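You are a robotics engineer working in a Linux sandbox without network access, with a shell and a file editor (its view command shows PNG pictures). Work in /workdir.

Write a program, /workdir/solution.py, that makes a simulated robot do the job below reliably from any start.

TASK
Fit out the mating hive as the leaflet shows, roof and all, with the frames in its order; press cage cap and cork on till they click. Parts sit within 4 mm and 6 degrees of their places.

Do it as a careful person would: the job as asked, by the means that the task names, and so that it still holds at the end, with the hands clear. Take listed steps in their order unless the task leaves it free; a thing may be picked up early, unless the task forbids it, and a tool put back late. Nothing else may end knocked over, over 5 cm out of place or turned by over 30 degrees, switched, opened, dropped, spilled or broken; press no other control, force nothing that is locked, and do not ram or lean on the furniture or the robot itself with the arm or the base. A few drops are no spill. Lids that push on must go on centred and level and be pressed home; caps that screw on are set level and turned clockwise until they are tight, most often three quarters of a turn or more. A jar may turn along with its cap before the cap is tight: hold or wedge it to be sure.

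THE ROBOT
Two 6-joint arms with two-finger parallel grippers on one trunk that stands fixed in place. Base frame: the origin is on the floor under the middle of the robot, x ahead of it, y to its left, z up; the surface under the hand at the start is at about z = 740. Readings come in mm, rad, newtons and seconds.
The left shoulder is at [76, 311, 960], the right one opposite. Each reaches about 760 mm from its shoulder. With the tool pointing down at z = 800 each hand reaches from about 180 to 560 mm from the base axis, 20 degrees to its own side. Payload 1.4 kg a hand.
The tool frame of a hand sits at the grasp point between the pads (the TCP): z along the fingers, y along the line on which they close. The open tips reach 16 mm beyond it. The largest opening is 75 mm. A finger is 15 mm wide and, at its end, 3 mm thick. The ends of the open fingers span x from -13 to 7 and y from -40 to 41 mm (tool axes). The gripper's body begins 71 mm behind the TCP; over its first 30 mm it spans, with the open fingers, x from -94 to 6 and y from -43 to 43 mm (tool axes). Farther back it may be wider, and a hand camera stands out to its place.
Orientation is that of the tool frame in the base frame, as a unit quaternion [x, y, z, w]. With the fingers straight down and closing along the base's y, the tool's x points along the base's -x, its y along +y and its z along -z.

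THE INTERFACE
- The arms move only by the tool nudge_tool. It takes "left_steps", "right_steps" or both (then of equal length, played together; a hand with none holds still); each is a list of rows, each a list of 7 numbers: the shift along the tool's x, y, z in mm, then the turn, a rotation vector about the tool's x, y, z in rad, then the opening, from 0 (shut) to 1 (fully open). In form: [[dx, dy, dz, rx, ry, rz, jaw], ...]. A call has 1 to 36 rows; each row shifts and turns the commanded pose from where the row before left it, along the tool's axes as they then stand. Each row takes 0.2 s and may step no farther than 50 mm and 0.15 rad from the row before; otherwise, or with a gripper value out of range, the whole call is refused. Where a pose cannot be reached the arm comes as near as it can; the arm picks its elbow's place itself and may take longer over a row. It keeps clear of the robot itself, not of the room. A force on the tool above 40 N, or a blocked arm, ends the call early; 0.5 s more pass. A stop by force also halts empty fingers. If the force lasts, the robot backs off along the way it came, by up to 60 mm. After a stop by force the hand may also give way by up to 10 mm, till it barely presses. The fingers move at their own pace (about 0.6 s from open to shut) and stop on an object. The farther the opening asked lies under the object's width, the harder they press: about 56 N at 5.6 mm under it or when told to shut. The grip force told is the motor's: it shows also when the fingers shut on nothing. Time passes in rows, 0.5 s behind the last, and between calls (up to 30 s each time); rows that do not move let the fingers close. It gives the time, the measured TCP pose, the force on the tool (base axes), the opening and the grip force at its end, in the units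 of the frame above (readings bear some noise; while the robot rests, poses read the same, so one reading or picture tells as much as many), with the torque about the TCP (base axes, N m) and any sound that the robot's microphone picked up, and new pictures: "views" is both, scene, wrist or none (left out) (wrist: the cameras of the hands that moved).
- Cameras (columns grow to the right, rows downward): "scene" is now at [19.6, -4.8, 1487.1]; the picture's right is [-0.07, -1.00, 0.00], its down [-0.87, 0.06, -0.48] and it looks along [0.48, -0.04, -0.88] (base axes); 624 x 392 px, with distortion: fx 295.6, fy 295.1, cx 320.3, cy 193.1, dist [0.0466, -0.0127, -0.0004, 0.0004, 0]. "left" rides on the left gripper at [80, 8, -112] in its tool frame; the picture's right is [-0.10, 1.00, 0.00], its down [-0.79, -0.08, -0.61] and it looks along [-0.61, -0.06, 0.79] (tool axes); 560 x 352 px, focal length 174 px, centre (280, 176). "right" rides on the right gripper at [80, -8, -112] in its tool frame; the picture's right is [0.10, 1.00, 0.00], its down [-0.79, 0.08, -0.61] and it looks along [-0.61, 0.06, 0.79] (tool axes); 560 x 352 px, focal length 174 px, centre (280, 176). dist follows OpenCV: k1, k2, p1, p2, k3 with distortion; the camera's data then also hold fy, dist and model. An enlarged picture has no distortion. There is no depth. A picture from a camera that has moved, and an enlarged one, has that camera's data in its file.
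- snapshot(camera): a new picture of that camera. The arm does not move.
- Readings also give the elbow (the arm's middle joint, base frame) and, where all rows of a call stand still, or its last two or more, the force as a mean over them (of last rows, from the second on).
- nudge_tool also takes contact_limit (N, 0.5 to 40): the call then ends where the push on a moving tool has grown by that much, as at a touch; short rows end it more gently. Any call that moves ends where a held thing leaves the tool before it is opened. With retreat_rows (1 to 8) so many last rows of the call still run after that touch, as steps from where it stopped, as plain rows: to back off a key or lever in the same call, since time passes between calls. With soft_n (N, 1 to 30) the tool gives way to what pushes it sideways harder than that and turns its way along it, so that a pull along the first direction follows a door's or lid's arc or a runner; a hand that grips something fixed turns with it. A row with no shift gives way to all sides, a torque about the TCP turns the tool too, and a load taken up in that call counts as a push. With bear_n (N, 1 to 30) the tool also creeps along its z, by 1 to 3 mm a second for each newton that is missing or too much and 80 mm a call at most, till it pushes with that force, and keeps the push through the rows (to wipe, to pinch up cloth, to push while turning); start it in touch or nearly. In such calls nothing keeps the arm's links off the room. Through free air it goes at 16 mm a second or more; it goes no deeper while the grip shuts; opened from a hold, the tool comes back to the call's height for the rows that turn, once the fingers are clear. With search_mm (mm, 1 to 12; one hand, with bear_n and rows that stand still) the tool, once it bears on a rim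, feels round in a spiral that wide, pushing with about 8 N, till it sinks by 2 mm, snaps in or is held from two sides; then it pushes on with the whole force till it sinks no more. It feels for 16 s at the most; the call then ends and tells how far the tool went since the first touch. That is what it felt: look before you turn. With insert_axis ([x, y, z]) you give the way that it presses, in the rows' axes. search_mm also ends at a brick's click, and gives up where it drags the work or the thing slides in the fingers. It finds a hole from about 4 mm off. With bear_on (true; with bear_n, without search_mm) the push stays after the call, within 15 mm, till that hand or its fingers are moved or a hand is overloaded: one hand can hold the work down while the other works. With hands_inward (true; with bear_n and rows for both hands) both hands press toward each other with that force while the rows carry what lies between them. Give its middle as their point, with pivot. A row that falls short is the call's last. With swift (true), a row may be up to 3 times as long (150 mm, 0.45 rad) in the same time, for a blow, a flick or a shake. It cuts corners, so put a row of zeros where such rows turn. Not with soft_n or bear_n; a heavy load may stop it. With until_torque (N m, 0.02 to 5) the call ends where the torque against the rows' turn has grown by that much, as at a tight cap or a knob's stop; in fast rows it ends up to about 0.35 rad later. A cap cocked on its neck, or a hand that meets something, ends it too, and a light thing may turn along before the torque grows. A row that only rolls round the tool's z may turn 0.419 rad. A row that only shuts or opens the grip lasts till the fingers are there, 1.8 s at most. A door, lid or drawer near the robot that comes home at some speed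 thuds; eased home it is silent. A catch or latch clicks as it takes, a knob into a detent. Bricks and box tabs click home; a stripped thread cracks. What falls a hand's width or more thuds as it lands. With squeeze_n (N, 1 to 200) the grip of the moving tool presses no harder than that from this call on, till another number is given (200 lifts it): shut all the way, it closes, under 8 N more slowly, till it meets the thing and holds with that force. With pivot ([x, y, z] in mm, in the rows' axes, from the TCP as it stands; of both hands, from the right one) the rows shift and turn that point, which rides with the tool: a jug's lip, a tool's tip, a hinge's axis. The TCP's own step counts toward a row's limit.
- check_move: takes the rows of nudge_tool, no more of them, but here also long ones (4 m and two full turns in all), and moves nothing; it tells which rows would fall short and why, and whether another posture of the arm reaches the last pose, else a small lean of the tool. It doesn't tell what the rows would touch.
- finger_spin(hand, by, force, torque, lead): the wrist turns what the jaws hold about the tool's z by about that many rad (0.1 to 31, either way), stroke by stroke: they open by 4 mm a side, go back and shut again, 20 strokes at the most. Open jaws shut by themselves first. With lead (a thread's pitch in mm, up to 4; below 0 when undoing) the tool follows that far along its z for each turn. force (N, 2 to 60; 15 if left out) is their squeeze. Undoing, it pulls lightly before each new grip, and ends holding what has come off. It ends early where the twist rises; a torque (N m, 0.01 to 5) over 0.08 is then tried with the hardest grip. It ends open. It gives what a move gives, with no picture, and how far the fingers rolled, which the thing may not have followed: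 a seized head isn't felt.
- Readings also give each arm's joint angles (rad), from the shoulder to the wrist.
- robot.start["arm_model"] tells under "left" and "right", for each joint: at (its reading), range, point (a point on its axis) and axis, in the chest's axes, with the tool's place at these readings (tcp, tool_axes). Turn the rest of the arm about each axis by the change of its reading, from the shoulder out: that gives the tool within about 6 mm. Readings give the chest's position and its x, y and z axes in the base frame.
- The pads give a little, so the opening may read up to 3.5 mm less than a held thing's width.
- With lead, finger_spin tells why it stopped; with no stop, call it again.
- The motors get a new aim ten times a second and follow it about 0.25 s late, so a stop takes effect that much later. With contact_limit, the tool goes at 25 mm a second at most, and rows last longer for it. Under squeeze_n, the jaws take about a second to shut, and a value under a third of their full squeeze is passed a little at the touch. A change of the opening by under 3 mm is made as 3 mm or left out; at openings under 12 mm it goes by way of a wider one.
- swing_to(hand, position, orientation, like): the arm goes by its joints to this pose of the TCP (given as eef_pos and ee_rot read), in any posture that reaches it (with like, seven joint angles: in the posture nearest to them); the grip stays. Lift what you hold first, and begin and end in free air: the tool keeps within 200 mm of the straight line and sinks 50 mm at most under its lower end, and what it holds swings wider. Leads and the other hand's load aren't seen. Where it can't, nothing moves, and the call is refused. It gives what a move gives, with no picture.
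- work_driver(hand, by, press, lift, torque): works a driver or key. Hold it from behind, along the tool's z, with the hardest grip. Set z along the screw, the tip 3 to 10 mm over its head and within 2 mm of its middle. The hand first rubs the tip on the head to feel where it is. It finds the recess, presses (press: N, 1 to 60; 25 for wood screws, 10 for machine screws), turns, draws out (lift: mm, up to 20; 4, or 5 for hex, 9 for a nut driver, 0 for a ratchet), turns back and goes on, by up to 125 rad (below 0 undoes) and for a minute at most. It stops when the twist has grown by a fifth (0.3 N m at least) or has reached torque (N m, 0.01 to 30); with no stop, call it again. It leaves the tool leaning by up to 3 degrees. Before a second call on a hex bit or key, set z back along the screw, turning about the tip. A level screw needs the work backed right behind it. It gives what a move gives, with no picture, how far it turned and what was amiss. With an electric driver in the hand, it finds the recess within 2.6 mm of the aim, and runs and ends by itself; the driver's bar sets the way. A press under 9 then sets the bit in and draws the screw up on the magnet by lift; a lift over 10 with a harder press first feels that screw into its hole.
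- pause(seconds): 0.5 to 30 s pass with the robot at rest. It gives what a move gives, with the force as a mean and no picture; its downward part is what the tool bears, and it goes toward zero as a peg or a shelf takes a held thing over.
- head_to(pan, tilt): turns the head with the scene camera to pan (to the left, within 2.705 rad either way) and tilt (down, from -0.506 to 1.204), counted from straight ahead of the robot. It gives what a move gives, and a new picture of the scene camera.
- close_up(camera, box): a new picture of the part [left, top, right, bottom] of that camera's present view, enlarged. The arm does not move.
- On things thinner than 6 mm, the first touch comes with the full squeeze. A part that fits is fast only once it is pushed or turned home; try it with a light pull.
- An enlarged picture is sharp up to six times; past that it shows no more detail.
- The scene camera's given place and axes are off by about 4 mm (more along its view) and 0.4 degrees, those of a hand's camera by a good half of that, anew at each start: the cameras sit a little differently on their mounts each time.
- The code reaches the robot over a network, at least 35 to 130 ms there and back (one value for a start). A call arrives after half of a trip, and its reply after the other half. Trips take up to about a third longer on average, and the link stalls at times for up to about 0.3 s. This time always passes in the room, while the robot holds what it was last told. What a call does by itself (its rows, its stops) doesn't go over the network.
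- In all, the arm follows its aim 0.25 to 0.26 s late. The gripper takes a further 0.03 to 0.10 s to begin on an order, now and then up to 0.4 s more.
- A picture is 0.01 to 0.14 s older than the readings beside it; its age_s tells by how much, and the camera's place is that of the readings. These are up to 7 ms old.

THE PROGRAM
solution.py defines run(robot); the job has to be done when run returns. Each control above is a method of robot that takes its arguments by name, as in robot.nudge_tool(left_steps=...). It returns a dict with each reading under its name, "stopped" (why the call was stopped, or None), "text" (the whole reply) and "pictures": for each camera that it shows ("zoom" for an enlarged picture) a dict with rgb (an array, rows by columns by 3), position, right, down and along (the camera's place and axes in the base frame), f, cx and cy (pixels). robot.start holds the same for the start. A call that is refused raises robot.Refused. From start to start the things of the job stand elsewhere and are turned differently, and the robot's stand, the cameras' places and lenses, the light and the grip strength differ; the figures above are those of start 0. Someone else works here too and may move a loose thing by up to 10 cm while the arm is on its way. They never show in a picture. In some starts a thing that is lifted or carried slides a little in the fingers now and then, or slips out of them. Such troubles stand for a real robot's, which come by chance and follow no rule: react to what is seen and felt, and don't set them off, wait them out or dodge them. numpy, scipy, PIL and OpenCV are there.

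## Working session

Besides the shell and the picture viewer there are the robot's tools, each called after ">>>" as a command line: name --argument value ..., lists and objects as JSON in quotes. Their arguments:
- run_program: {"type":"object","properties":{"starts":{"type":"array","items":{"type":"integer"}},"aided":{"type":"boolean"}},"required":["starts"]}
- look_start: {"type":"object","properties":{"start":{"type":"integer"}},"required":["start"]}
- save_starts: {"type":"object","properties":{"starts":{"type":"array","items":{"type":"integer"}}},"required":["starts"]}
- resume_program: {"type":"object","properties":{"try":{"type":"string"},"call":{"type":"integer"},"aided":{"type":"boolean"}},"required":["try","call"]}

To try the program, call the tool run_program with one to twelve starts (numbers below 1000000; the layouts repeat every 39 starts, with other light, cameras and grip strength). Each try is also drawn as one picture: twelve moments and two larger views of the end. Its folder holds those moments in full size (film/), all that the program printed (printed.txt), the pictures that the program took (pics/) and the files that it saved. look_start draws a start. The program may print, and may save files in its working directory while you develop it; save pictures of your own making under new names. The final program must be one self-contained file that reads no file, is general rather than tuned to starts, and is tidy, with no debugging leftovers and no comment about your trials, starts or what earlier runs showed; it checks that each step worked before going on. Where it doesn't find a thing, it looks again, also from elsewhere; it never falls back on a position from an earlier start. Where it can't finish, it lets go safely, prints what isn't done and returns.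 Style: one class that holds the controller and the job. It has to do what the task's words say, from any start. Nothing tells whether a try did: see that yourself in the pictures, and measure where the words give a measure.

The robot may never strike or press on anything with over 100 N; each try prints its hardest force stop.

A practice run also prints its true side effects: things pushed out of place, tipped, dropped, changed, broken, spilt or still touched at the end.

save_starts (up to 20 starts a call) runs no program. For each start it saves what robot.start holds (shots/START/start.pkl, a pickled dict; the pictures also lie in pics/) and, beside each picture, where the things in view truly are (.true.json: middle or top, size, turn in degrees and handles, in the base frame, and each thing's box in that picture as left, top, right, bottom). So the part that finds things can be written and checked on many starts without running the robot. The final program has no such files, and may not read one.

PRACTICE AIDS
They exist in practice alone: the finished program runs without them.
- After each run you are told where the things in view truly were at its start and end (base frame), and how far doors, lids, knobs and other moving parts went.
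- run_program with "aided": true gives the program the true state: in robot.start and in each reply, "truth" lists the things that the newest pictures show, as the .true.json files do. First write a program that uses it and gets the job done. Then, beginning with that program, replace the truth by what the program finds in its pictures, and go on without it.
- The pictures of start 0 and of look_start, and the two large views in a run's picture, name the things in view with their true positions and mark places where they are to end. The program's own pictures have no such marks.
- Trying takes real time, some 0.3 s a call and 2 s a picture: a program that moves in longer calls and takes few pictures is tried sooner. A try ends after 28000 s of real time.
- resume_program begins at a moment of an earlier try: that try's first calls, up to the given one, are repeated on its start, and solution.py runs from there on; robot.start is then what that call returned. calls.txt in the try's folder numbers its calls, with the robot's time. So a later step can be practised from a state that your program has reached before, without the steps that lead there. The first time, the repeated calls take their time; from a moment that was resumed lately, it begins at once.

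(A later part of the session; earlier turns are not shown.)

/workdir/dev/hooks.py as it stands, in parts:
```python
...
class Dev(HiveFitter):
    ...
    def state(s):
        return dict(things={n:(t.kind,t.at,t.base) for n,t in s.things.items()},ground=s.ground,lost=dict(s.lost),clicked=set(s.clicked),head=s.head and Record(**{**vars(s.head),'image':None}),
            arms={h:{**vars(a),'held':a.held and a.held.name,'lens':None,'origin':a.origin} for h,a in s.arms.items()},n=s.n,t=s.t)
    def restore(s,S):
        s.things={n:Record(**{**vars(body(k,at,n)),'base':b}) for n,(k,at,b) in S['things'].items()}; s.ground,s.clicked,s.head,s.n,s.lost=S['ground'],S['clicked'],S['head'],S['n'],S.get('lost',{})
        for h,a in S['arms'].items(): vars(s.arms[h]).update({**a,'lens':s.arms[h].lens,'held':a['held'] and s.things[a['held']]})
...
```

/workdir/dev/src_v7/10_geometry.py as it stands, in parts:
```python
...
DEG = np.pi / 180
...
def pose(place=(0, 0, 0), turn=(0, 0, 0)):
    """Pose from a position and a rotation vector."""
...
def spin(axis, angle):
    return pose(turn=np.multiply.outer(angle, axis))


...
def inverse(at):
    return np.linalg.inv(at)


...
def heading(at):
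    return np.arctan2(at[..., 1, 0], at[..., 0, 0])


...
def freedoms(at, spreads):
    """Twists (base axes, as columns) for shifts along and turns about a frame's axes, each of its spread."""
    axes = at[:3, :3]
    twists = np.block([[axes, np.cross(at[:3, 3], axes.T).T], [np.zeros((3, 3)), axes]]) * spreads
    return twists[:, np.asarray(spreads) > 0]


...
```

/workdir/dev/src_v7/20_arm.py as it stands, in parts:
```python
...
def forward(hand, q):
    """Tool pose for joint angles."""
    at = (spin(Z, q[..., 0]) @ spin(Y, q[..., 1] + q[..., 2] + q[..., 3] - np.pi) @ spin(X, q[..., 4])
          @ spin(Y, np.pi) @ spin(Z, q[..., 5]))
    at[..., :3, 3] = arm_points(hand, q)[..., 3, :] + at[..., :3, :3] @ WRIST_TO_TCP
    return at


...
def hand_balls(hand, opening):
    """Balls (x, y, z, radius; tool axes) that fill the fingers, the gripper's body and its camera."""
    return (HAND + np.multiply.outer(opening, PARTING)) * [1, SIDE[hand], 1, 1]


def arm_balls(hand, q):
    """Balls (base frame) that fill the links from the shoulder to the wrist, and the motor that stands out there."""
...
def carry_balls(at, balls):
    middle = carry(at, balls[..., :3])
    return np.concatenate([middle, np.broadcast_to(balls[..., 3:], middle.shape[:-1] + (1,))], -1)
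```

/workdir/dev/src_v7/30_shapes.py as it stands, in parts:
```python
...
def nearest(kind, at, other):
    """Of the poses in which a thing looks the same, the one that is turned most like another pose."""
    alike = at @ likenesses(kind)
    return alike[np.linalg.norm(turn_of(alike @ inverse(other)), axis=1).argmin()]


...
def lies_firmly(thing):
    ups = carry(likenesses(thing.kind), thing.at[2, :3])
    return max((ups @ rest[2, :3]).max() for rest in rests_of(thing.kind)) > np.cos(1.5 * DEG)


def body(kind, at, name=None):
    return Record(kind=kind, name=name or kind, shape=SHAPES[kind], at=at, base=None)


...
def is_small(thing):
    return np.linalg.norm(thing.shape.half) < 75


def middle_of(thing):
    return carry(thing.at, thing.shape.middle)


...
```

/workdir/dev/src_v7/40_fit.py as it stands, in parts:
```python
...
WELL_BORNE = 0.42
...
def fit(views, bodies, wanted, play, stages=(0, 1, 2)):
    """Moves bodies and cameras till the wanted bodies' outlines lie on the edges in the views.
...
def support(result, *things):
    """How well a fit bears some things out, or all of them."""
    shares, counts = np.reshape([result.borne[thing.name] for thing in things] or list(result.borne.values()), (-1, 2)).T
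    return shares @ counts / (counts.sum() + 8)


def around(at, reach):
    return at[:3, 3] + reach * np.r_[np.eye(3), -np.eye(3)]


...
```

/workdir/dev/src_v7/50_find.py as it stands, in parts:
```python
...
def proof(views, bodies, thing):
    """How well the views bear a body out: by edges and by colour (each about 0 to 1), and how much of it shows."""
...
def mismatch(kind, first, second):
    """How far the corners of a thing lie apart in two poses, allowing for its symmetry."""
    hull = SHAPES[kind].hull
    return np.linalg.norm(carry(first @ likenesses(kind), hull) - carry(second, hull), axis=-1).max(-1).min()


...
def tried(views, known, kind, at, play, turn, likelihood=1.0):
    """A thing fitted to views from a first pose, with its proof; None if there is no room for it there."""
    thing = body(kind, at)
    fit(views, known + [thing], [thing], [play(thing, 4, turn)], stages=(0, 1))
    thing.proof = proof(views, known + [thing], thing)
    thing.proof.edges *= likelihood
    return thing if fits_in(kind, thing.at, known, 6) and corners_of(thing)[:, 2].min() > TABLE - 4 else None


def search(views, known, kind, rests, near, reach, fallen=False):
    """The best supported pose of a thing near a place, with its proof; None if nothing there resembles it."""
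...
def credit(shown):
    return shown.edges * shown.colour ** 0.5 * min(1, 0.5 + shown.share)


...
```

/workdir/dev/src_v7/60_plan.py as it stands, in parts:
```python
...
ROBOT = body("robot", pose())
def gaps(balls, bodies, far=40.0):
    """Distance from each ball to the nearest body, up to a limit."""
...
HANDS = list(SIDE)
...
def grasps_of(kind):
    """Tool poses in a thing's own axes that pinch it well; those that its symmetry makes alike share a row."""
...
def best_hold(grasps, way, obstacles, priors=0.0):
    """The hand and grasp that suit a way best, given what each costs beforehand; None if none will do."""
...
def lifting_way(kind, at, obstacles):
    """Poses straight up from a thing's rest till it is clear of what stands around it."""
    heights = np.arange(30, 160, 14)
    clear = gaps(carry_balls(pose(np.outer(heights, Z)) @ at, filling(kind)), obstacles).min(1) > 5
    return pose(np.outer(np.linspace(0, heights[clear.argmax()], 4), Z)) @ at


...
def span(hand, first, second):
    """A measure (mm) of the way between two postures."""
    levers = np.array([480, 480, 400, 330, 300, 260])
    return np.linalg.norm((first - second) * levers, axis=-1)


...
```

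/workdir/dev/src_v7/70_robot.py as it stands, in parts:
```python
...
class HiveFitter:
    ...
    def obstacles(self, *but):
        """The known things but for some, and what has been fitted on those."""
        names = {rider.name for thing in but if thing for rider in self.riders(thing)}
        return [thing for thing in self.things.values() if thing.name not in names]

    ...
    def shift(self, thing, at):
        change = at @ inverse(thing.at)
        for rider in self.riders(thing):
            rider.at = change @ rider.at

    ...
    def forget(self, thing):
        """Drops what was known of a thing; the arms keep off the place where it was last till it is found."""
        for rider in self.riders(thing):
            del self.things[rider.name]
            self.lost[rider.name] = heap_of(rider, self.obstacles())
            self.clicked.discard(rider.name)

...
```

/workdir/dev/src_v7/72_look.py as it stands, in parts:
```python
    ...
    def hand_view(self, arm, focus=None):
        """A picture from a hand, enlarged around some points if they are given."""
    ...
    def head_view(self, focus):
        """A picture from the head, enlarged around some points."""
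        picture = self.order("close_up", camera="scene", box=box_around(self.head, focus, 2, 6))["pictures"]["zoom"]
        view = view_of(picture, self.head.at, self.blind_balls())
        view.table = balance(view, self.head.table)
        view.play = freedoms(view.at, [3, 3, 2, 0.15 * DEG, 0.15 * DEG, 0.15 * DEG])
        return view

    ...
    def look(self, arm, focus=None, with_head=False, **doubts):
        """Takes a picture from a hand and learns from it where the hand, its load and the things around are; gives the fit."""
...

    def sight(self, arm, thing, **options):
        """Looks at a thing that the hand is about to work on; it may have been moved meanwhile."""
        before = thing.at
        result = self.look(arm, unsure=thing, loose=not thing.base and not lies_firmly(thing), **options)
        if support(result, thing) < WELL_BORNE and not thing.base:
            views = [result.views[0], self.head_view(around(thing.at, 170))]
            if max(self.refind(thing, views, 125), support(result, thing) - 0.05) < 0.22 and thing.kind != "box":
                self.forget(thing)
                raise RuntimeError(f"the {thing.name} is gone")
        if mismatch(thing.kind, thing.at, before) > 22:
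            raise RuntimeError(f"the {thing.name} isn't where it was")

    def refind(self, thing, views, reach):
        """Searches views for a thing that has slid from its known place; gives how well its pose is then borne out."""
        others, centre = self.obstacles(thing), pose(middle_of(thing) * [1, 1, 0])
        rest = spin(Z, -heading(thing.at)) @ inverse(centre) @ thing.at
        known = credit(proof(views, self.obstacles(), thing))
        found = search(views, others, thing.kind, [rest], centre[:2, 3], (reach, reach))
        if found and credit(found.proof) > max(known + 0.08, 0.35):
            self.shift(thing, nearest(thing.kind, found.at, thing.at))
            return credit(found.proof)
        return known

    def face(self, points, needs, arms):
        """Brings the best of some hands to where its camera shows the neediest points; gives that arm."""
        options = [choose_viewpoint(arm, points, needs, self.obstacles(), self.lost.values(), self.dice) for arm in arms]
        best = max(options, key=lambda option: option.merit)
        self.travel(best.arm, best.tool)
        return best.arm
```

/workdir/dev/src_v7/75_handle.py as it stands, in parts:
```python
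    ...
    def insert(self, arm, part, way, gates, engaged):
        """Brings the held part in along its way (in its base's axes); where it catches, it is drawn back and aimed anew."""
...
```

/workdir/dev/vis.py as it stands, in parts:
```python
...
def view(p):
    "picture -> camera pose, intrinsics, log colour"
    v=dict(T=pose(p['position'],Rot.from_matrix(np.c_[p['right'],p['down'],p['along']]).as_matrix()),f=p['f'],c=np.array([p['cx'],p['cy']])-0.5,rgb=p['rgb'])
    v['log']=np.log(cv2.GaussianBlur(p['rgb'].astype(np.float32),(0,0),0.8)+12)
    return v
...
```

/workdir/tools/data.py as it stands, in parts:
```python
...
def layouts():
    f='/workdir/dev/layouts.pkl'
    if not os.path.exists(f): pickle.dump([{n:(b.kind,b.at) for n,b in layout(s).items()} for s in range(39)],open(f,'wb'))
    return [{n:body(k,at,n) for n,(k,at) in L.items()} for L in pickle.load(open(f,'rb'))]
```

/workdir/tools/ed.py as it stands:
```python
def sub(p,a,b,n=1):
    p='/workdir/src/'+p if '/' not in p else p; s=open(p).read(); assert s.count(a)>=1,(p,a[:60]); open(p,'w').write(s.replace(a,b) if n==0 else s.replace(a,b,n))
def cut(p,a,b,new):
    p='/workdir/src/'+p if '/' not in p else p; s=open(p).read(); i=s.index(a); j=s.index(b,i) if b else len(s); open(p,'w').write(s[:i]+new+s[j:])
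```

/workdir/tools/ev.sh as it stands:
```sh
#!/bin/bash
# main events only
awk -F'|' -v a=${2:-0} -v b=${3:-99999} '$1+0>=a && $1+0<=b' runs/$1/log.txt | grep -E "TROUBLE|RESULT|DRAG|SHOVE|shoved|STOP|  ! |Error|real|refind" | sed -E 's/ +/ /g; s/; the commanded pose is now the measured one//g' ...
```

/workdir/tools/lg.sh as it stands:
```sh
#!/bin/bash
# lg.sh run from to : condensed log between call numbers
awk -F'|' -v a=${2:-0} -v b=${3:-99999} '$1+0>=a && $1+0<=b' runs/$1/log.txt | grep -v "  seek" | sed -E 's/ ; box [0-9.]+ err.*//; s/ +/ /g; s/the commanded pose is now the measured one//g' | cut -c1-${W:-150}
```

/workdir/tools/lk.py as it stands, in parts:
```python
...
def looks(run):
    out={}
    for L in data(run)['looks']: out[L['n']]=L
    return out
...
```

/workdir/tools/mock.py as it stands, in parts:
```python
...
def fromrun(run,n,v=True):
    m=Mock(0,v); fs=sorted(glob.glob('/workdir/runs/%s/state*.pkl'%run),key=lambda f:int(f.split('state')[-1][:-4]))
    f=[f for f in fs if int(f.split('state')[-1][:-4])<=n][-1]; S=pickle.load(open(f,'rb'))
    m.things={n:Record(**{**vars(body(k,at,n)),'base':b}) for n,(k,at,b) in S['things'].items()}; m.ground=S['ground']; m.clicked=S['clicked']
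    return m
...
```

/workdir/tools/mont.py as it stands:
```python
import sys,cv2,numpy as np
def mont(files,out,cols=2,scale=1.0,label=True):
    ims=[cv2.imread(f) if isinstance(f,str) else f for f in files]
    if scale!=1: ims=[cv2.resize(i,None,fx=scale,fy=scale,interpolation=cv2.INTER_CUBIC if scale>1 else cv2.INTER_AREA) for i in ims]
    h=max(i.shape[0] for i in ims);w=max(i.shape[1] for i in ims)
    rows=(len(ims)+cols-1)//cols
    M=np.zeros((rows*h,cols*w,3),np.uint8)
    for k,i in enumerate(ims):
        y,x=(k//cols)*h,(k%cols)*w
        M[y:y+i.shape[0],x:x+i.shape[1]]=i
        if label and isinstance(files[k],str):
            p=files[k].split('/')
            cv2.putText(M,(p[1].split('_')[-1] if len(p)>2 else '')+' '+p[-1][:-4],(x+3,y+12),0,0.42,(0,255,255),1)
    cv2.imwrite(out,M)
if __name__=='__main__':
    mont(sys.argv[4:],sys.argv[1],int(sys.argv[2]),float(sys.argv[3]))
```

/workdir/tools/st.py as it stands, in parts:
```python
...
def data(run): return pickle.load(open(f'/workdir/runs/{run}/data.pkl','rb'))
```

```bash
cd /workdir; W=260 tools/lg.sh 030_start9 20 64; grep -n "seek" runs/030_start9/log.txt | head -12 | cut -c1-420; grep "seek" runs/030_start9/log.txt | sed -n '16,30p' | cut -c1-200; ls runs/030_start9 | head -40
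```

```text
21|67 look l [-2 2 -5.3] 0.63 
23|67 STOP cork [350 -460 740]
23|67 PINCH cork right cost 16.8 open [51 62] tool [0 0 19] z [-1 -4 -9] at [230 -19 752]
24|109 ! edge_away False
24|109 opening 74.9
24|109 TROUBLE the right arm finds no way
24|109 SURVEY
31|109 STOP cork [350 -460 740]
31|109 PINCH cork right cost 22.7 open [51 62] tool [0 0 19] z [-1 -4 -9] at [230 -19 752]
31|109 ! edge_away False
31|109 opening 74.9
31|109 TROUBLE the right arm finds no way
31|109 SURVEY
38|109 STOP cork [350 -460 740]
38|109 PINCH cork right cost 28.7 open [51 62] tool [0 0 19] z [-1 -4 -9] at [230 -19 752]
38|109 ! edge_away False
38|109 opening 74.9
38|109 TROUBLE the right arm finds no way
38|109 SURVEY
45|109 STOP cork [350 -460 740]
45|109 PINCH cork right cost 34.2 open [51 62] tool [2 4 27] z [-1 -4 -9] at [230 -19 752]
47|144 look r [3.3 -0.9 8.8] 0.42 cork 0.41 err[-7 -1.6 0]
48|144 refind cork 0.48 [1 0 0 0 0 6] err[-6.2 -1.5 0]
49|148 ! nudge_tool stopped in row 15 (right hand): the force on the tool passed its limit at 40 N (the readings are from after the stop);  ['stopped in row 15 (right hand): the force on the tool passed its limit at 40 N (the readings are from after the stop);
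50|149 opening 51.2
50|149 TROUBLE the right arm was stopped in row 15 (right hand): the force on the tool passed its limit at 40 N (the readings are from after the stop); 
55|161 SURVEY
62|161 STOP roof [550 -420 740]
62|161 PINCH roof right cost 1.7 open [43 43] tool [2 0 67] z [2 0 -10] at [551 -332 773]
64|180 look r [-1.3 5.6 -3.9] 0.82 roof 0.84 err[-4.4 0.9 0]
2:9|8   seek box 0.50 err[-1.9 1.1 0.5]
3:9|8   seek roof 0.68 err[-0.6 2.5 0]
4:9|8   seek crown boa 0.52 err[-1.4 2.4 0]
5:9|8   seek leaflet 0.49 
6:9|8   seek foundatio 0.60 err[-1.6 0.8 0]
7:9|8   seek honey fra 0.60 err[-1.7 1 0]
8:9|8   seek brood fra 0.63 err[-2.4 0.4 0]
9:9|8   seek second br 0.58 err[-1.9 1.1 0]
10:9|8   seek ?rack 0.29 err[-1.1 1.8 0]
11:9|8   seek parts blo 0.72 err[-1.6 1.4 0]
12:9|8   seek cap 0.63 err[-6.2 0.1 0] ; cage 0.62 err[-5.3 0.9 0.5] ; float 0.60 err[-7.2 0.1 0] ; landing b 0.57 err[-6 1 0] ; ?cork 0.48 err[-5.8 -0.9 0] ; ?guard 0.19 err[355.5 -920.2 -13.7] tilt 29/60
15:13|29   seek ?rack 0.22 err[-5.7 2.1 0]
18|49   seek cork 0.47 err[-5.9 -1.1 0] ; ?guard 0.18 err[354.7 114 -13.7] tilt 29/60
22|67   seek guard 0.47 err[-16.2 4.6 9.3] tilt 29/14
722|1051   seek ?cork 0.25 err[-4.9 -0.7 4.6] tilt 0/54
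725|1059   seek ?cork 0.23 err[-5.5 -0.1 0]
728|1072   seek ?cork 0.18 err[-1.7 0.3 2.8] tilt 0/16
732|1098   seek ?cork 0.22 err[-6.6 0.6 0]
736|1124   seek ?cork 0.22 err[-4.1 -0.8 4.6] tilt 0/54
739|1140   seek ?cork 0.17 err[-5.5 0.3 0]
743|1158   seek ?cork 0.25 err[-6 0.1 0]
746|1174   seek ?cork 0.20 err[-5.2 -0.6 0]
750|1197   seek ?cork 0.21 err[-4.8 -0.7 0]
766|1231   seek ?cork 0.25 err[35.1 59.7 146.6] tilt 0/90
769|1241   seek ?cork 0.23 err[-4.9 -0.8 4.6] tilt 0/54
772|1252   seek ?cork 0.22 err[-7.4 -0.1 2.8] tilt 0/16
775|1270   seek ?cork 0.18 err[-6.9 -1.2 2.8] tilt 0/16
alltruth.pkl
calls.txt
data.pkl
film
film.png
leaf.png
log.txt
pics
printed.txt
solution.py
state0.pkl
state112.pkl
state138.pkl
state154.pkl
state175.pkl
state198.pkl
state23.pkl
state231.pkl
state31.pkl
state311.pkl
state365.pkl
state38.pkl
state424.pkl
state45.pkl
state479.pkl
state536.pkl
state575.pkl
state602.pkl
state62.pkl
state634.pkl
state640.pkl
state672.pkl
state710.pkl
state86.pkl
```

```bash
cd /workdir; cat tools/top.py tools/st.py tools/lk.py | head -90; cat tools/mock.py
```

```text
from data import *
def top(things,extra=(),balls=(),k=.7,title=''):
    im=np.full((int(760*k),int(1400*k),3),235,np.uint8); P=lambda p:np.c_[(700-p[:,1])*k,(860-p[:,0])*k].round().astype(np.int32)
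    col={'yellow':(60,190,210),'wood':(130,180,210),'ply':(150,190,215),'oak':(90,130,170),'dark':(50,60,80),'green':(60,140,40),'white':(255,255,255),'red':(30,30,220),'steel':(150,150,150),'zinc':(160,150,140),'paper':(250,250,250),'lemon':(0,240,240),'orange':(0,130,250),'brown':(30,60,100),'cork':(120,160,200),'comb':(30,80,120),'table':(200,200,255),'black':(0,0,0)}
    names=list(COLOURS); items=[(carry(t.at,p.corners),col[names[p.paint]]) for t in [*things,*extra] for p in t.shape.pieces]
    for c,co in sorted(items,key=lambda e:e[0][:,2].max()):
        h=cv2.convexHull(P(c)); cv2.fillConvexPoly(im,h,co); cv2.polylines(im,[h],True,(0,0,0),1)
    for b in np.reshape(balls,(-1,4)): cv2.circle(im,tuple(map(int,P(b[None])[0])),max(1,int(b[3]*k)),(255,0,0),1)
    for h in HANDS:
        for r in (520,690): cv2.circle(im,tuple(map(int,P(shoulder(h)[None])[0])),int(r*k),(180,180,180),1)
    cv2.putText(im,title,(5,15),0,.5,(0,0,0)); return im
from mock import *
from top import top
def restore(S,verbose=True):
    m=Mock(0,verbose); m.things={n:Record(**{**vars(body(k,at,n)),'base':b}) for n,(k,at,b) in S['things'].items()}; m.ground,m.clicked,m.head=S['ground'],S['clicked'],S['head']
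    for h,a in S['arms'].items(): vars(m.arms[h]).update({**a,'lens':m.arms[h].lens,'held':a['held'] and m.things[a['held']]})
    return m
def state(run,n): return pickle.load(open(f'/workdir/runs/{run}/state{n}.pkl','rb'))
def data(run): return pickle.load(open(f'/workdir/runs/{run}/data.pkl','rb'))
"lk.py k run:n,n ... : recorded looks with the fitted outlines (k = enlargement; negative = no outlines)"
from st import *
@cache
def pic_files(run):
    F=sorted((f for f in glob.glob(f'/workdir/runs/{run}/pics/*.png') if not os.path.basename(f).startswith('000')),key=lambda f:int(os.path.basename(f).split('_')[0]))
    N=[l[0] for l in data(run)['log'] if l[1] in('snapshot','close_up','head_to')]
    assert len(F)==len(N),(len(F),len(N)); return dict(zip(N,F))
def pic_of(run,n): return load_pic(pic_files(run)[n])
def looks(run):
    out={}
    for L in data(run)['looks']: out[L['n']]=L
    return out
def views_of(run,L):
    V=L['views']
    for k,v in enumerate(V):
        p=pic_of(run,L['n']-len(V)+1+k); v.image=view_of(p,v.at).image; v.raw=p['rgb']
    return V
def things_of(S): return {n:Record(**{**vars(body(k,at,n)),'base':b}) for n,(k,at,b) in S['things'].items()}
if __name__=='__main__':
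    ims=[]; k=float(sys.argv[1])
    for a in sys.argv[2:]:
        run,ns=a.split(':'); LL=looks(run)
        for n in ns.split(','):
            L=LL[int(n)]
            for v in views_of(run,L): v.image=v.raw.astype(np.float32); ims.append(draw(v,list(things_of(L['post']).values()) if k>0 else [],k=abs(k)))
    mont(ims,'/tmp/m.png',2)
"planning-only run of the whole job with ideal arms"
from data import *
import traceback
START=pickle.load(open('/workdir/shots/0/start.pkl','rb'))
GROUNDS=pickle.load(open('/workdir/dev/grounds.pkl','rb'))
HEAD=pickle.load(open(sorted(glob.glob('/workdir/runs/027_start7/state*.pkl'),key=len)[-1],'rb'))['head']
def where(): return '<'.join('%s:%d'%(f.name,f.lineno) for f in traceback.extract_stack()[-3:-5:-1])
class Fake: start=START
class Mock(HiveFitter):
    def __init__(s,k,verbose=False):
        W=layouts()[k]
        super().__init__(Fake); s.things=W; s.ground=GROUNDS[k]; s.head=HEAD
        for a in s.arms.values(): a.q=a.aim=solve(a.hand,PARKING[a.hand])[0]; a.parked=True
        s.ev=[]; s.v=verbose; s.rows=0; s.nl=0; s.width=0; s.target=None
    def say(s,t):
        s.ev.append(t)
        if s.v: print('  ',t,flush=True)
    def survey(s): return True
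    def forget(s,t): pass
    def relax(s,arm): pass
    def drive(s,arm,path,speed,loads=None):
        P=paced(arm.hand,np.r_[[arm.q],path],speed); s.rows+=len(P)+4; T=forward(arm.hand,P)
        balls=np.concatenate([carry_balls(T,hand_balls(arm.hand,arm.opening)),arm_balls(arm.hand,P)[:,3:]],1)
        for o in s.obstacles(arm.held,s.target):
            g=gaps(balls,[o]).min()
            if g<-.5: s.say('HIT(%s %.0f %s)'%(o.name,g,where()))
        if over_table(balls).min()<-2: s.say('HIT(table %.0f %s)'%(over_table(balls).min(),where()))
        arm.q=arm.aim=P[-1]; arm.parked=False; arm.opening=arm.jaw if arm.jaw else arm.opening
        s.follow(arm,arm.grip)
    def settle(s,arm,goal,point,weights,within,tries=5):
        q,r=solve(arm.hand,goal)
        if r<0: s.say('UNREACH')
        arm.q=q; s.rows+=10
        if arm.held: arm.held.at=tool_of(arm)@arm.grip
    def set_jaws(s,arm,o): arm.jaw=min(o,75); arm.opening=arm.jaw or s.width-1; s.rows+=5
    def press(s,*a): s.heard='snap'; s.rows+=20
    def look(s,arm,*a,**k): s.nl+=1; return Record(borne={n:(1,100) for n in s.things},views=[])
    def pinch(s,thing,move): s.width=move.width; s.target=thing; return super().pinch(thing,move)
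    def drag(s,thing,route): s.say('drag(%s)'%thing.name[:5]); super().drag(thing,route)
    def shove(s,thing,st): s.say('%s(%s,%s%.0f,%.0f)'%('draw' if st.bearing else 'shove',thing.name[:5],st.hand[0],np.linalg.norm((st.way[-1]-st.way[0])[:3,3]),diff(thing.at,st.poses[-1])[5])); s.target=thing; s.arms[st.hand].opening=0; super().shove(thing,st)
    def move_to_stop(s,thing,m): s.say('stop(%s,%s%.0f)'%(thing.name[:5],m.hand[0],m.cost)); super().move_to_stop(thing,m)
    def insert(s,arm,part,way,gates,engaged):
        s.say('%s:%s%.0f'%(part.name[:3],arm.hand[0],arm.origin.cost)); super().insert(arm,part,way,gates,engaged); s.eng=engaged
    def show(s,arm,near,base):
        super().show(arm,near,base)
        if s.v: print('      show %.2f -> %.2f'%(s.stereo(arm,near),s.stereo(arm,tool_of(arm))))
    def edge_away(s,arm): s.say('EDGE'); return super().edge_away(arm)
    def look_over(s,parts): return True
    def feed(s,arm,at,point,lag=0): s.glide(arm,[at@inverse(arm.grip)],5); return 0
    def inspect(s,part,arm=None):
        th=s.things[part.name]; seat=s.things[part.base].at@part.seat
        if part.name!='guard' or s.eng:
            c=seat@likenesses(part.kind); th.at=c[np.linalg.norm(turn_of(c@inverse(th.at)),axis=1).argmin()]
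        return s.sits_right(part)
    def persist(s,action):
        for _ in range(20):
            try:
                if action(): return True
            except RuntimeError as e: s.say('FAIL(%s)'%e); return False
        s.say('FAIL(loop)')
def failed(k):
    m=Mock(k,True)
    for n,(kind,at,base) in pickle.load(open('/tmp/f/%d.pkl'%k,'rb')).items(): m.things[n].at,m.things[n].base=at,base
    return m
def fromrun(run,n,v=True):
    m=Mock(0,v); fs=sorted(glob.glob('/workdir/runs/%s/state*.pkl'%run),key=lambda f:int(f.split('state')[-1][:-4]))
    f=[f for f in fs if int(f.split('state')[-1][:-4])<=n][-1]; S=pickle.load(open(f,'rb'))
    m.things={n:Record(**{**vars(body(k,at,n)),'base':b}) for n,(k,at,b) in S['things'].items()}; m.ground=S['ground']; m.clicked=S['clicked']
    return m
if __name__=='__main__':
    import io,contextlib
    for k in map(int,sys.argv[1:]):
        t=time.time(); m=Mock(k,not os.environ.get('QUIET'))
        try:
            with contextlib.redirect_stdout(sys.stdout if m.v else io.StringIO()): m.run()
        except Exception: m.say(traceback.format_exc())
        if any('FAIL' in e for e in m.ev):
            from top import top
            os.makedirs('/tmp/f',exist_ok=True); pickle.dump({n:(t.kind,t.at,t.base) for n,t in m.things.items()},open('/tmp/f/%d.pkl'%k,'wb'))
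            cv2.imwrite('/tmp/f/%d.png'%k,top(m.things.values(),k=.42,title='%d %s'%(k,m.ev[-1][:60])))
        print(k,'%.0fs sim%.0f looks%d'%(time.time()-t,m.rows*.2,m.nl),' '.join(m.ev),flush=True)
```

```bash
cd /workdir/tools; export OMP_NUM_THREADS=1; cat > /tmp/a.py <<'E'
import sys; sys.path.insert(0,'/workdir/tools')
from lk import *
W=layouts()[9]; print('layout cork',middle_of(W['cork']))
D=data('030_start9')
S=state('030_start9',45); m=restore(S)
for l in D['log']:
    if 44<=l[0]<=56:
        aim,q,op,held,sag,slack,F,T=l[2]['right']
        print(l[0],l[1],'q',np.round(q/DEG),'aim-q',np.round((aim-q)/DEG,1),'tcp',forward('right',q)[:3,3].round(),F)
L=looks('030_start9')[47]; a=L['post']['arms']['right']; print(a['error'][:12].reshape(2,6).sum(0)/DEG)
q=[l for l in D['log'] if l[0]==49][0][2]['right'][1]+a['error'][:12].reshape(2,6).sum(0)
b=np.r_[carry_balls(forward('right',q),hand_balls('right',51)),arm_balls('right',q)]
for o in [*m.obstacles(),ROBOT]:
    g=gaps(b,[o]); print(o.name,g.min().round(1),b[g.argmin()].round()) if g.min()<30 else 0
cv2.imwrite('/tmp/m.png',top(m.things.values(),balls=b,k=.6))
E
python3 /tmp/a.py; sed -n '/^49/,+1p' ../runs/030_start9/calls.txt | cut -c1-200; grep -i -A3 "hardest\|side effect" ../runs/030_start9/printed.txt | head
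```

```text
layout cork [236. -18. 752.]
44 close_up q [-66.   1.  99.  78.   1. -65.] aim-q [-0.  -0.5  0.1  0.7  0.5  0.7] tcp [ 132. -559.  996.] None
45 close_up q [-66.   1.  99.  78.   1. -65.] aim-q [-0.  -0.5  0.1  0.7  0.5  0.7] tcp [ 132. -559.  996.] None
46 nudge_tool q [ 62.  53.  55.  74. -13. -10.] aim-q [0.3 8.3 5.  8.6 9.7 5.2] tcp [303.  60. 869.] [2.4, -0.6, 21.8]
47 snapshot q [ 62.  53.  55.  74. -13. -10.] aim-q [0.3 8.3 5.  8.6 9.7 5.2] tcp [303.  60. 869.] None
48 close_up q [ 62.  53.  55.  74. -13. -10.] aim-q [0.3 8.3 5.  8.6 9.7 5.2] tcp [303.  60. 869.] None
49 nudge_tool q [ 63.  50.  61.  69. -18. -13.] aim-q [-0.1 12.4  8.9  6.4 17.3  2.8] tcp [307.  58. 872.] [-0.9, -0.1, 4.0]
50 swing_to q [ 63.  49.  61.  69. -18. -13.] aim-q [0.  0.1 0.  0.1 0.2 0. ] tcp [308.  58. 873.] [-1.6, -4.6, 1.8]
51 swing_to q [ 63.  49.  61.  69. -18. -13.] aim-q [-0.   0.9  0.6  0.1  1.2  0.4] tcp [308.  59. 873.] [1.1, 0.7, 3.3]
52 swing_to q [ 63.  49.  61.  69. -18. -13.] aim-q [-0.   0.8  0.6 -0.   1.   0.4] tcp [308.  59. 873.] [0.9, 1.4, 2.1]
53 nudge_tool q [ 63.  49.  61.  69. -18. -13.] aim-q [-0.   0.8  0.5  0.1  0.6  0.4] tcp [307.  59. 872.] [0.6, 0.2, 2.3]
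54 nudge_tool q [ 65.  51.  48.  82. -18. -10.] aim-q [ 0.5  1.6 -1.3  1.1  0.4  0.6] tcp [291.  66. 919.] [-4.6, -14.4, -3.9]
55 nudge_tool q [-66.   2.  98.  77.   1. -66.] aim-q [-0.7 -1.3  1.  -0.8  1.  -1.1] tcp [ 139. -566.  997.] [4.0, -5.9, 3.0]
56 snapshot q [-66.   2.  98.  77.   1. -66.] aim-q [-0.7 -1.3  1.  -0.8  1.  -1.1] tcp [ 139. -566.  997.] None
[-0.12  0.61 -1.28  2.43 -0.57 -0.86]
box -3.5 [336.  41. 870.   2.]
robot -31.2 [  96. -228. 1011.   42.]
49 148.5 s nudge_tool
50 149.3 s swing_to
490 769.2 s nudge_tool
491 772.2 s nudge_tool
492 777.5 s nudge_tool
493 777.6 s snapshot
494 777.8 s close_up
495 779.5 s nudge_tool
496 781.3 s nudge_tool
497 782.4 s nudge_tool
498 782.4 s close_up
499 782.6 s close_up
```

View /tmp/m.png

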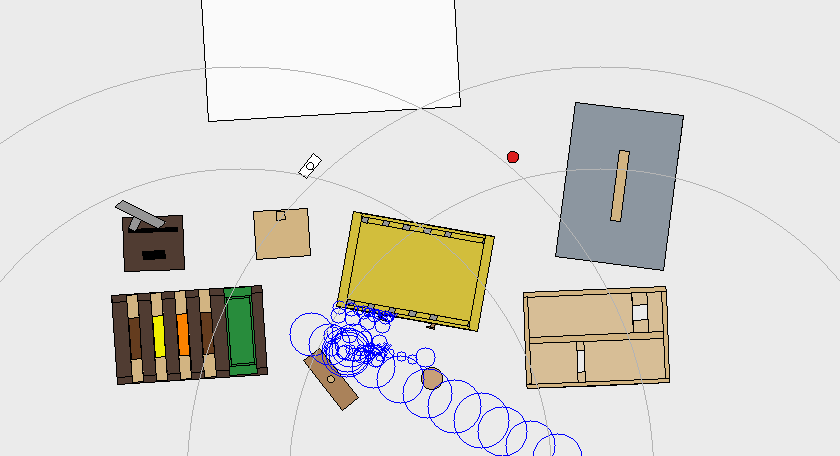

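```bash
cd /workdir/tools; export OMP_NUM_THREADS=1; cat > /tmp/a.py <<'E'
import sys; sys.path.insert(0,'/workdir/tools')
from lk import *
ims=[]
for n in (23,710):
    m=fromrun('030_start9',n); c=m.things['cork']; print(middle_of(c))
    g=grasps_of('cork')
    for dx in (0,6):
      for name,obs in (('all',m.obstacles(c)),('nobox',m.obstacles(c,m.things['box'])),('none',[])):
        h=best_hold(g,lifting_way('cork',pose(dx*X)@c.at,obs),obs)
        print(n,dx,name,h and (h.hand,round(h.cost,1),(c.at@h.tool)[:3,2].round(2),(c.at@h.tool)[:3,0].round(2)))
    ims.append(top(m.things.values(),k=.5))
cv2.imwrite('/tmp/m.png',np.concatenate(ims,1))
E
python3 /tmp/a.py; python3 - <<'E'
from data import *
for k,W in layouts().items() if isinstance(layouts(),dict) else enumerate(layouts()):
    near=[(n,middle_of(t)[:2].round()) for n,t in W.items() if middle_of(t)[0]<275 and abs(middle_of(t)[1])<450 and is_small(t)]
    if near: print(k,near)
E
```

```text
[230.12 -19.05 752.  ]
23 0 all ('right', np.float64(13.9), array([-0.15, -0.38, -0.91]), array([-0.33, -0.85,  0.41]))
23 0 nobox ('right', np.float64(3.2), array([-0.58,  0.06, -0.81]), array([-0.8 ,  0.09,  0.59]))
23 0 none ('right', np.float64(3.2), array([-0.58,  0.06, -0.81]), array([-0.8 ,  0.09,  0.59]))
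23 6 all None
23 6 nobox ('right', np.float64(2.1), array([-0.55,  0.21, -0.81]), array([-0.75,  0.29,  0.59]))
23 6 none ('right', np.float64(2.1), array([-0.55,  0.21, -0.81]), array([-0.75,  0.29,  0.59]))
[232.44 -17.73 752.  ]
710 0 all None
710 0 nobox ('right', np.float64(2.6), array([-0.57,  0.16, -0.81]), array([-0.78,  0.22,  0.59]))
710 0 none ('right', np.float64(2.6), array([-0.57,  0.16, -0.81]), array([-0.78,  0.22,  0.59]))
710 6 all None
710 6 nobox ('right', np.float64(1.7), array([-0.57,  0.16, -0.81]), array([-0.78,  0.22,  0.59]))
710 6 none ('right', np.float64(1.7), array([-0.57,  0.16, -0.81]), array([-0.78,  0.22,  0.59]))
3 [('float', array([240.,  89.])), ('cap', array([261., -38.])), ('cork', array([254., -89.]))]
9 [('float', array([236., 149.])), ('cork', array([236., -18.]))]
10 [('float', array([ 224., -114.])), ('cage', array([269., 356.])), ('cork', array([ 256., -261.]))]
11 [('float', array([238.,  76.])), ('cage', array([197., 303.])), ('cap', array([235., -97.])), ('cork', array([ 221., -163.]))]
20 [('cork', array([258., 177.]))]
23 [('float', array([263.,  84.]))]
31 [('float', array([253., -38.])), ('cork', array([ 267., -221.]))]
33 [('float', array([239.,  15.])), ('cap', array([ 255., -193.])), ('cork', array([237., -59.]))]
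34 [('cage', array([251.,  95.]))]
```

View /tmp/m.png

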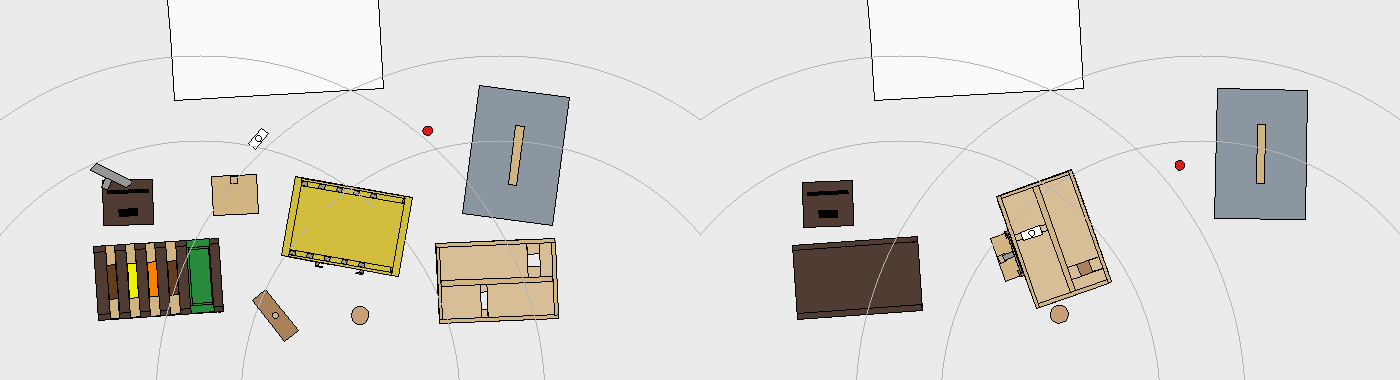

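```bash
cd /workdir; W=150 tools/ev.sh 030_start5 | head -40; cd tools; export OMP_NUM_THREADS=1; cat > /tmp/a.py <<'E'
import sys; sys.path.insert(0,'/workdir/tools')
from st import *
rows=[]
for run in ['030_start%d'%k for k in (0,13,20,21,28,4,5,9)]:
    D=data(run)['log']
    for p,l in zip(D,D[1:]):
        if l[1]!='nudge_tool': continue
        for h in HANDS:
            aim,q,op,held,sag,slack,F,T=l[2][h]
            if span(h,q,p[2][h][1])>120:
                lag=aim-q-sag; lag=np.sign(lag)*(np.abs(lag)-slack).clip(0)
                rows.append((np.linalg.norm(forward(h,q+lag)[:3,3]-forward(h,q)[:3,3]),np.abs(lag).max()/DEG,held,run,l[0]))
for held in (0,1):
    R=sorted([r for r in rows if bool(r[2])==held],reverse=True,key=lambda r:r[0]); print(len(R),np.percentile([r[0] for r in R],[50,90,99]).round(1))
    for r in R[:9]: print('  %.0f %.1f'%r[:2],*r[2:])
E
python3 /tmp/a.py
```

```text
23|56 STOP feeder [390 -280 740]
47|130 STOP float [450 460 740]
71|174 SHOVE guard left [0 18 0] [28]
80|216 refind guard 0.44 [0 0 0 0 0 0] err[5.1 -4.6 1.3] tilt 60/60
80|216 shoved [-4 10 0] [16]
80|216 STOP cage [410 -40 740]
106|265 STOP cage [550 -340 740]
134|316 SHOVE guard left [4 -47 0] [13]
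138|331 refind guard 0.39 [0 0 0 0 0 0] err[4.8 -4.2 1.3] tilt 60/60
145|343 shoved [1 -39 0] [20]
145|343 SHOVE guard left [5 -35 0] [25]
148|352 refind guard 0.32 [0 0 0 0 0 0] err[4.8 -4.3 1.3] tilt 60/60
156|364 shoved [5 -31 0] [24]
156|364 DRAG box [-180 100 0 0 0 -96]
177|412 STOP feeder [570 -220 740]
203|455 STOP landing board [570 480 740]
233|501 STOP landing board [450 -180 740]
295|600 RESULT landing board True [-0.7 0 0] [0 0 0.4]
295|600 DRAG rack [-35 -2 0 0 0 0]
314|640 DRAG box [-20 -20 0 0 0 96]
321|669 refind box 0.32 [0 0 0 0 0 0] err[4.2 -5.9 0.5]
331|694 STOP guard [550 109 744]
407|797 RESULT guard True [2.2 -3.1 0] [0 0 -0.3]
519|907 TROUBLE the foundation frame doesn't go in
599|1002 RESULT foundation frame True [-0.5 -1.5 0] [0 0 0.3]
648|1059 RESULT brood frame True [0.5 -1.2 0] [0 0 0.3]
695|1110 RESULT second brood frame True [-0.7 -1.5 0] [0 0 0]
748|1167 RESULT honey frame True [-0.4 -1 0] [0 0 0]
748|1167 STOP feeder [410 -240 740]
824|1263 RESULT feeder True [0 0.2 0] [0 0 0.1]
861|1314 RESULT float True [1.3 -2.1 0] [0 0 0]
863|1320 RESULT foundation frame True [2.9 -0.7 0] [0 0 0.4]
864|1320 RESULT brood frame True [0.2 -1.1 0] [0 0 0.3]
865|1320 RESULT second brood frame True [-2.9 -1.3 0] [0 0 0]
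866|1320 RESULT honey frame True [-0.5 -0.8 0] [0 0 0]
867|1320 RESULT feeder True [0.1 0.5 0] [0 0 0.1]
896|1354 RESULT crown board True [0.4 0.1 0] [0 0 0]
935|1404 RESULT cage True [0.5 0.5 0] [0 0 -0.4]
983|1460 ! nudge_tool None ['heard: snap']
988|1464 RESULT cork True [0 0 0] [0 0 0]
672 [ 1.7  5.9 72.6]
  308 38.6 None 030_start20 187
  162 58.4 None 030_start5 172
  117 50.7 None 030_start4 218
  103 11.5 None 030_start28 1011
  93 9.4 None 030_start4 184
  89 8.9 None 030_start9 46
  75 7.9 None 030_start28 1041
  72 21.9 None 030_start28 395
  57 7.3 None 030_start5 1105
221 [  2.3  16.8 186.1]
  223 42.3 guard 030_start4 400
  212 30.8 float 030_start20 32
  192 22.7 cage 030_start5 120
  163 19.7 guard 030_start0 417
  149 16.4 guard 030_start20 201
  120 29.9 landing board 030_start28 290
  97 16.2 landing board 030_start28 222
  86 10.3 landing board 030_start5 246
  73 9.0 guard 030_start0 418
```

```bash
cd /workdir; cat > /tmp/e.py <<'E'
import sys; sys.path[:0]=['/workdir/tools','/workdir']
from ed import *
# --- views with their own play
sub('50_find.py','''    """A thing fitted to views from a first pose, with its proof; None if there is no room for it there."""
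    thing = body(kind, at)
    fit(views, known + [thing], [thing], [play(thing, 4, turn)], stages=(0, 1))
''','''    """A thing fitted to views from a first pose, with its proof; None if there is no room for it there.

    The first view tells where it is, for the others may be off by a little.
    """
    thing, views = body(kind, at), [Record(**vars(view)) for view in views]
    leeway = [([view], freedoms(view.at, [4, 4, 3, 0, 0, 0])) for view in views[1:]]
    fit(views, known + [thing], [thing], [play(thing, 4, turn), *leeway], stages=(0, 1))
''')
cut('72_look.py','    def sight(self','    def face(','''    def sight(self, arm, thing, **options):
        """Looks at a thing that the hand is about to work on; it may have been moved meanwhile."""
        before = thing.at
        result = self.look(arm, unsure=thing, loose=not thing.base and not lies_firmly(thing), **options)
        if support(result, thing) < WELL_BORNE and not thing.base:
            views = [self.hand_view(arm, around(thing.at, 130)), self.head_view(around(thing.at, 170))]
            shown = max(self.refind(thing, views, 125), support(result, thing) - 0.05)
            if shown < 0.22 and proof(views, self.obstacles(), thing).share > 0.3 and thing.kind != "box":
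                self.forget(thing)
                raise RuntimeError(f"the {thing.name} is gone")
        if mismatch(thing.kind, thing.at, before) > 22:
            raise RuntimeError(f"the {thing.name} isn't where it was")

    def refind(self, thing, views, reach):
        """Searches views for a thing that has slid from its known place; gives how well its pose is then borne out."""
        others, centre = self.obstacles(thing), pose(middle_of(thing) * [1, 1, 0])
        rest = spin(Z, -heading(thing.at)) @ inverse(centre) @ thing.at
        known = tried(views, others, thing.kind, thing.at, on_table, DEG)
        known = max(credit(proof(views, self.obstacles(), thing)), credit(known.proof) if known else 0)
        found = search(views, others, thing.kind, [rest], centre[:2, 3], (reach, reach))
        if found and credit(found.proof) > max(known + 0.08, 0.35):
            self.shift(thing, nearest(thing.kind, found.at, thing.at))
            return credit(found.proof)
        return known

''')
E
python3 /tmp/e.py; cat tools/rp.py | head -40
```

```text
"replay of recorded looks with the present code"
from lk import *
KIND={'hive box':'box','mouse guard':'guard','frame feeder':'feeder','feeder float':'float','queen cage':'cage','cage cap':'cap','feed cork':'cork','hive roof':'roof','frame rack':'rack'}
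class Replay(HiveFitter):
    def __init__(s,run,L):
        super().__init__(Fake); S=L['pre']; s.things=things_of(S); s.ground,s.clicked,s.head=S['ground'],set(S['clicked']),S['head']
        for h,a in S['arms'].items(): vars(s.arms[h]).update({'jump':JUMP,**a,'lens':s.arms[h].lens,'held':a['held'] and s.things[a['held']]})
        s.pics=[pic_of(run,L['n']-len(L['views'])+1+k) for k in range(len(L['views']))]; s.L=L
    def order(s,control,camera,**k): p=s.pics[camera=='scene']; return {'pictures':{'zoom':p,camera:p}}
    def go(s,**k):
        L=s.L; T=s.things
        return s.look(s.arms[L['hand']],None,len(s.pics)>1,unsure=T.get(L['unsure']),loose=bool(L['loose']),guesses=L['guesses'])
def true_of(L,th):
    c=[t for t in L['truth'] or [] if KIND.get(t['name'],t['name'])==th.kind]
    return min(c,key=lambda t:np.linalg.norm(t['centre']-middle_of(th))) if c else None
def rel_err(m,L,a,b):
    ta,tb=true_of(L,a),true_of(L,b)
    if ta and tb: return (middle_of(a)-ta['centre'])-(middle_of(b)-tb['centre']),np.arccos(a.at[2,2].clip(-1,1))/DEG-ta['tilt']
if __name__=='__main__':
    hive.SWELLING=float(os.environ.get('SW',hive.SWELLING)); kinds=sys.argv[1].split(','); E={}
    for run in sys.argv[2:]:
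        for n,L in looks(run).items():
            held=L['hand'] and L['pre']['arms'][L['hand']]['held']
            if not held or not L['unsure'] or not any(k in held for k in kinds): continue
            m=Replay(run,L); r=m.go(); a,b=m.things[held],m.things[L['unsure']]; e=rel_err(m,L,a,b)
            if e is None: continue
            E.setdefault((run,a.kind),[]).append(np.r_[e[0],e[1],support(r,a),support(r,b)])
            if os.environ.get('V'): print(run,n,held,'st%.2f'%m.stereo(m.arms[L['hand']],tool_of(m.arms[L['hand']])) if len(m.pics)>1 else '-',e[0].round(1),'%.0f'%e[1],'%.2f %.2f'%(support(r,a),support(r,b)))
    for k,v in E.items():
        v=np.array(v); print(k,len(v),'mean',v[:,:4].mean(0).round(1),'rms xy %.1f z %.1f tilt %.1f'%(np.sqrt((v[:,:2]**2).sum(1).mean()),np.sqrt((v[:,2]**2).mean()),np.sqrt((v[:,3]**2).mean())),'sup',v[:,4:].mean(0).round(2))
```

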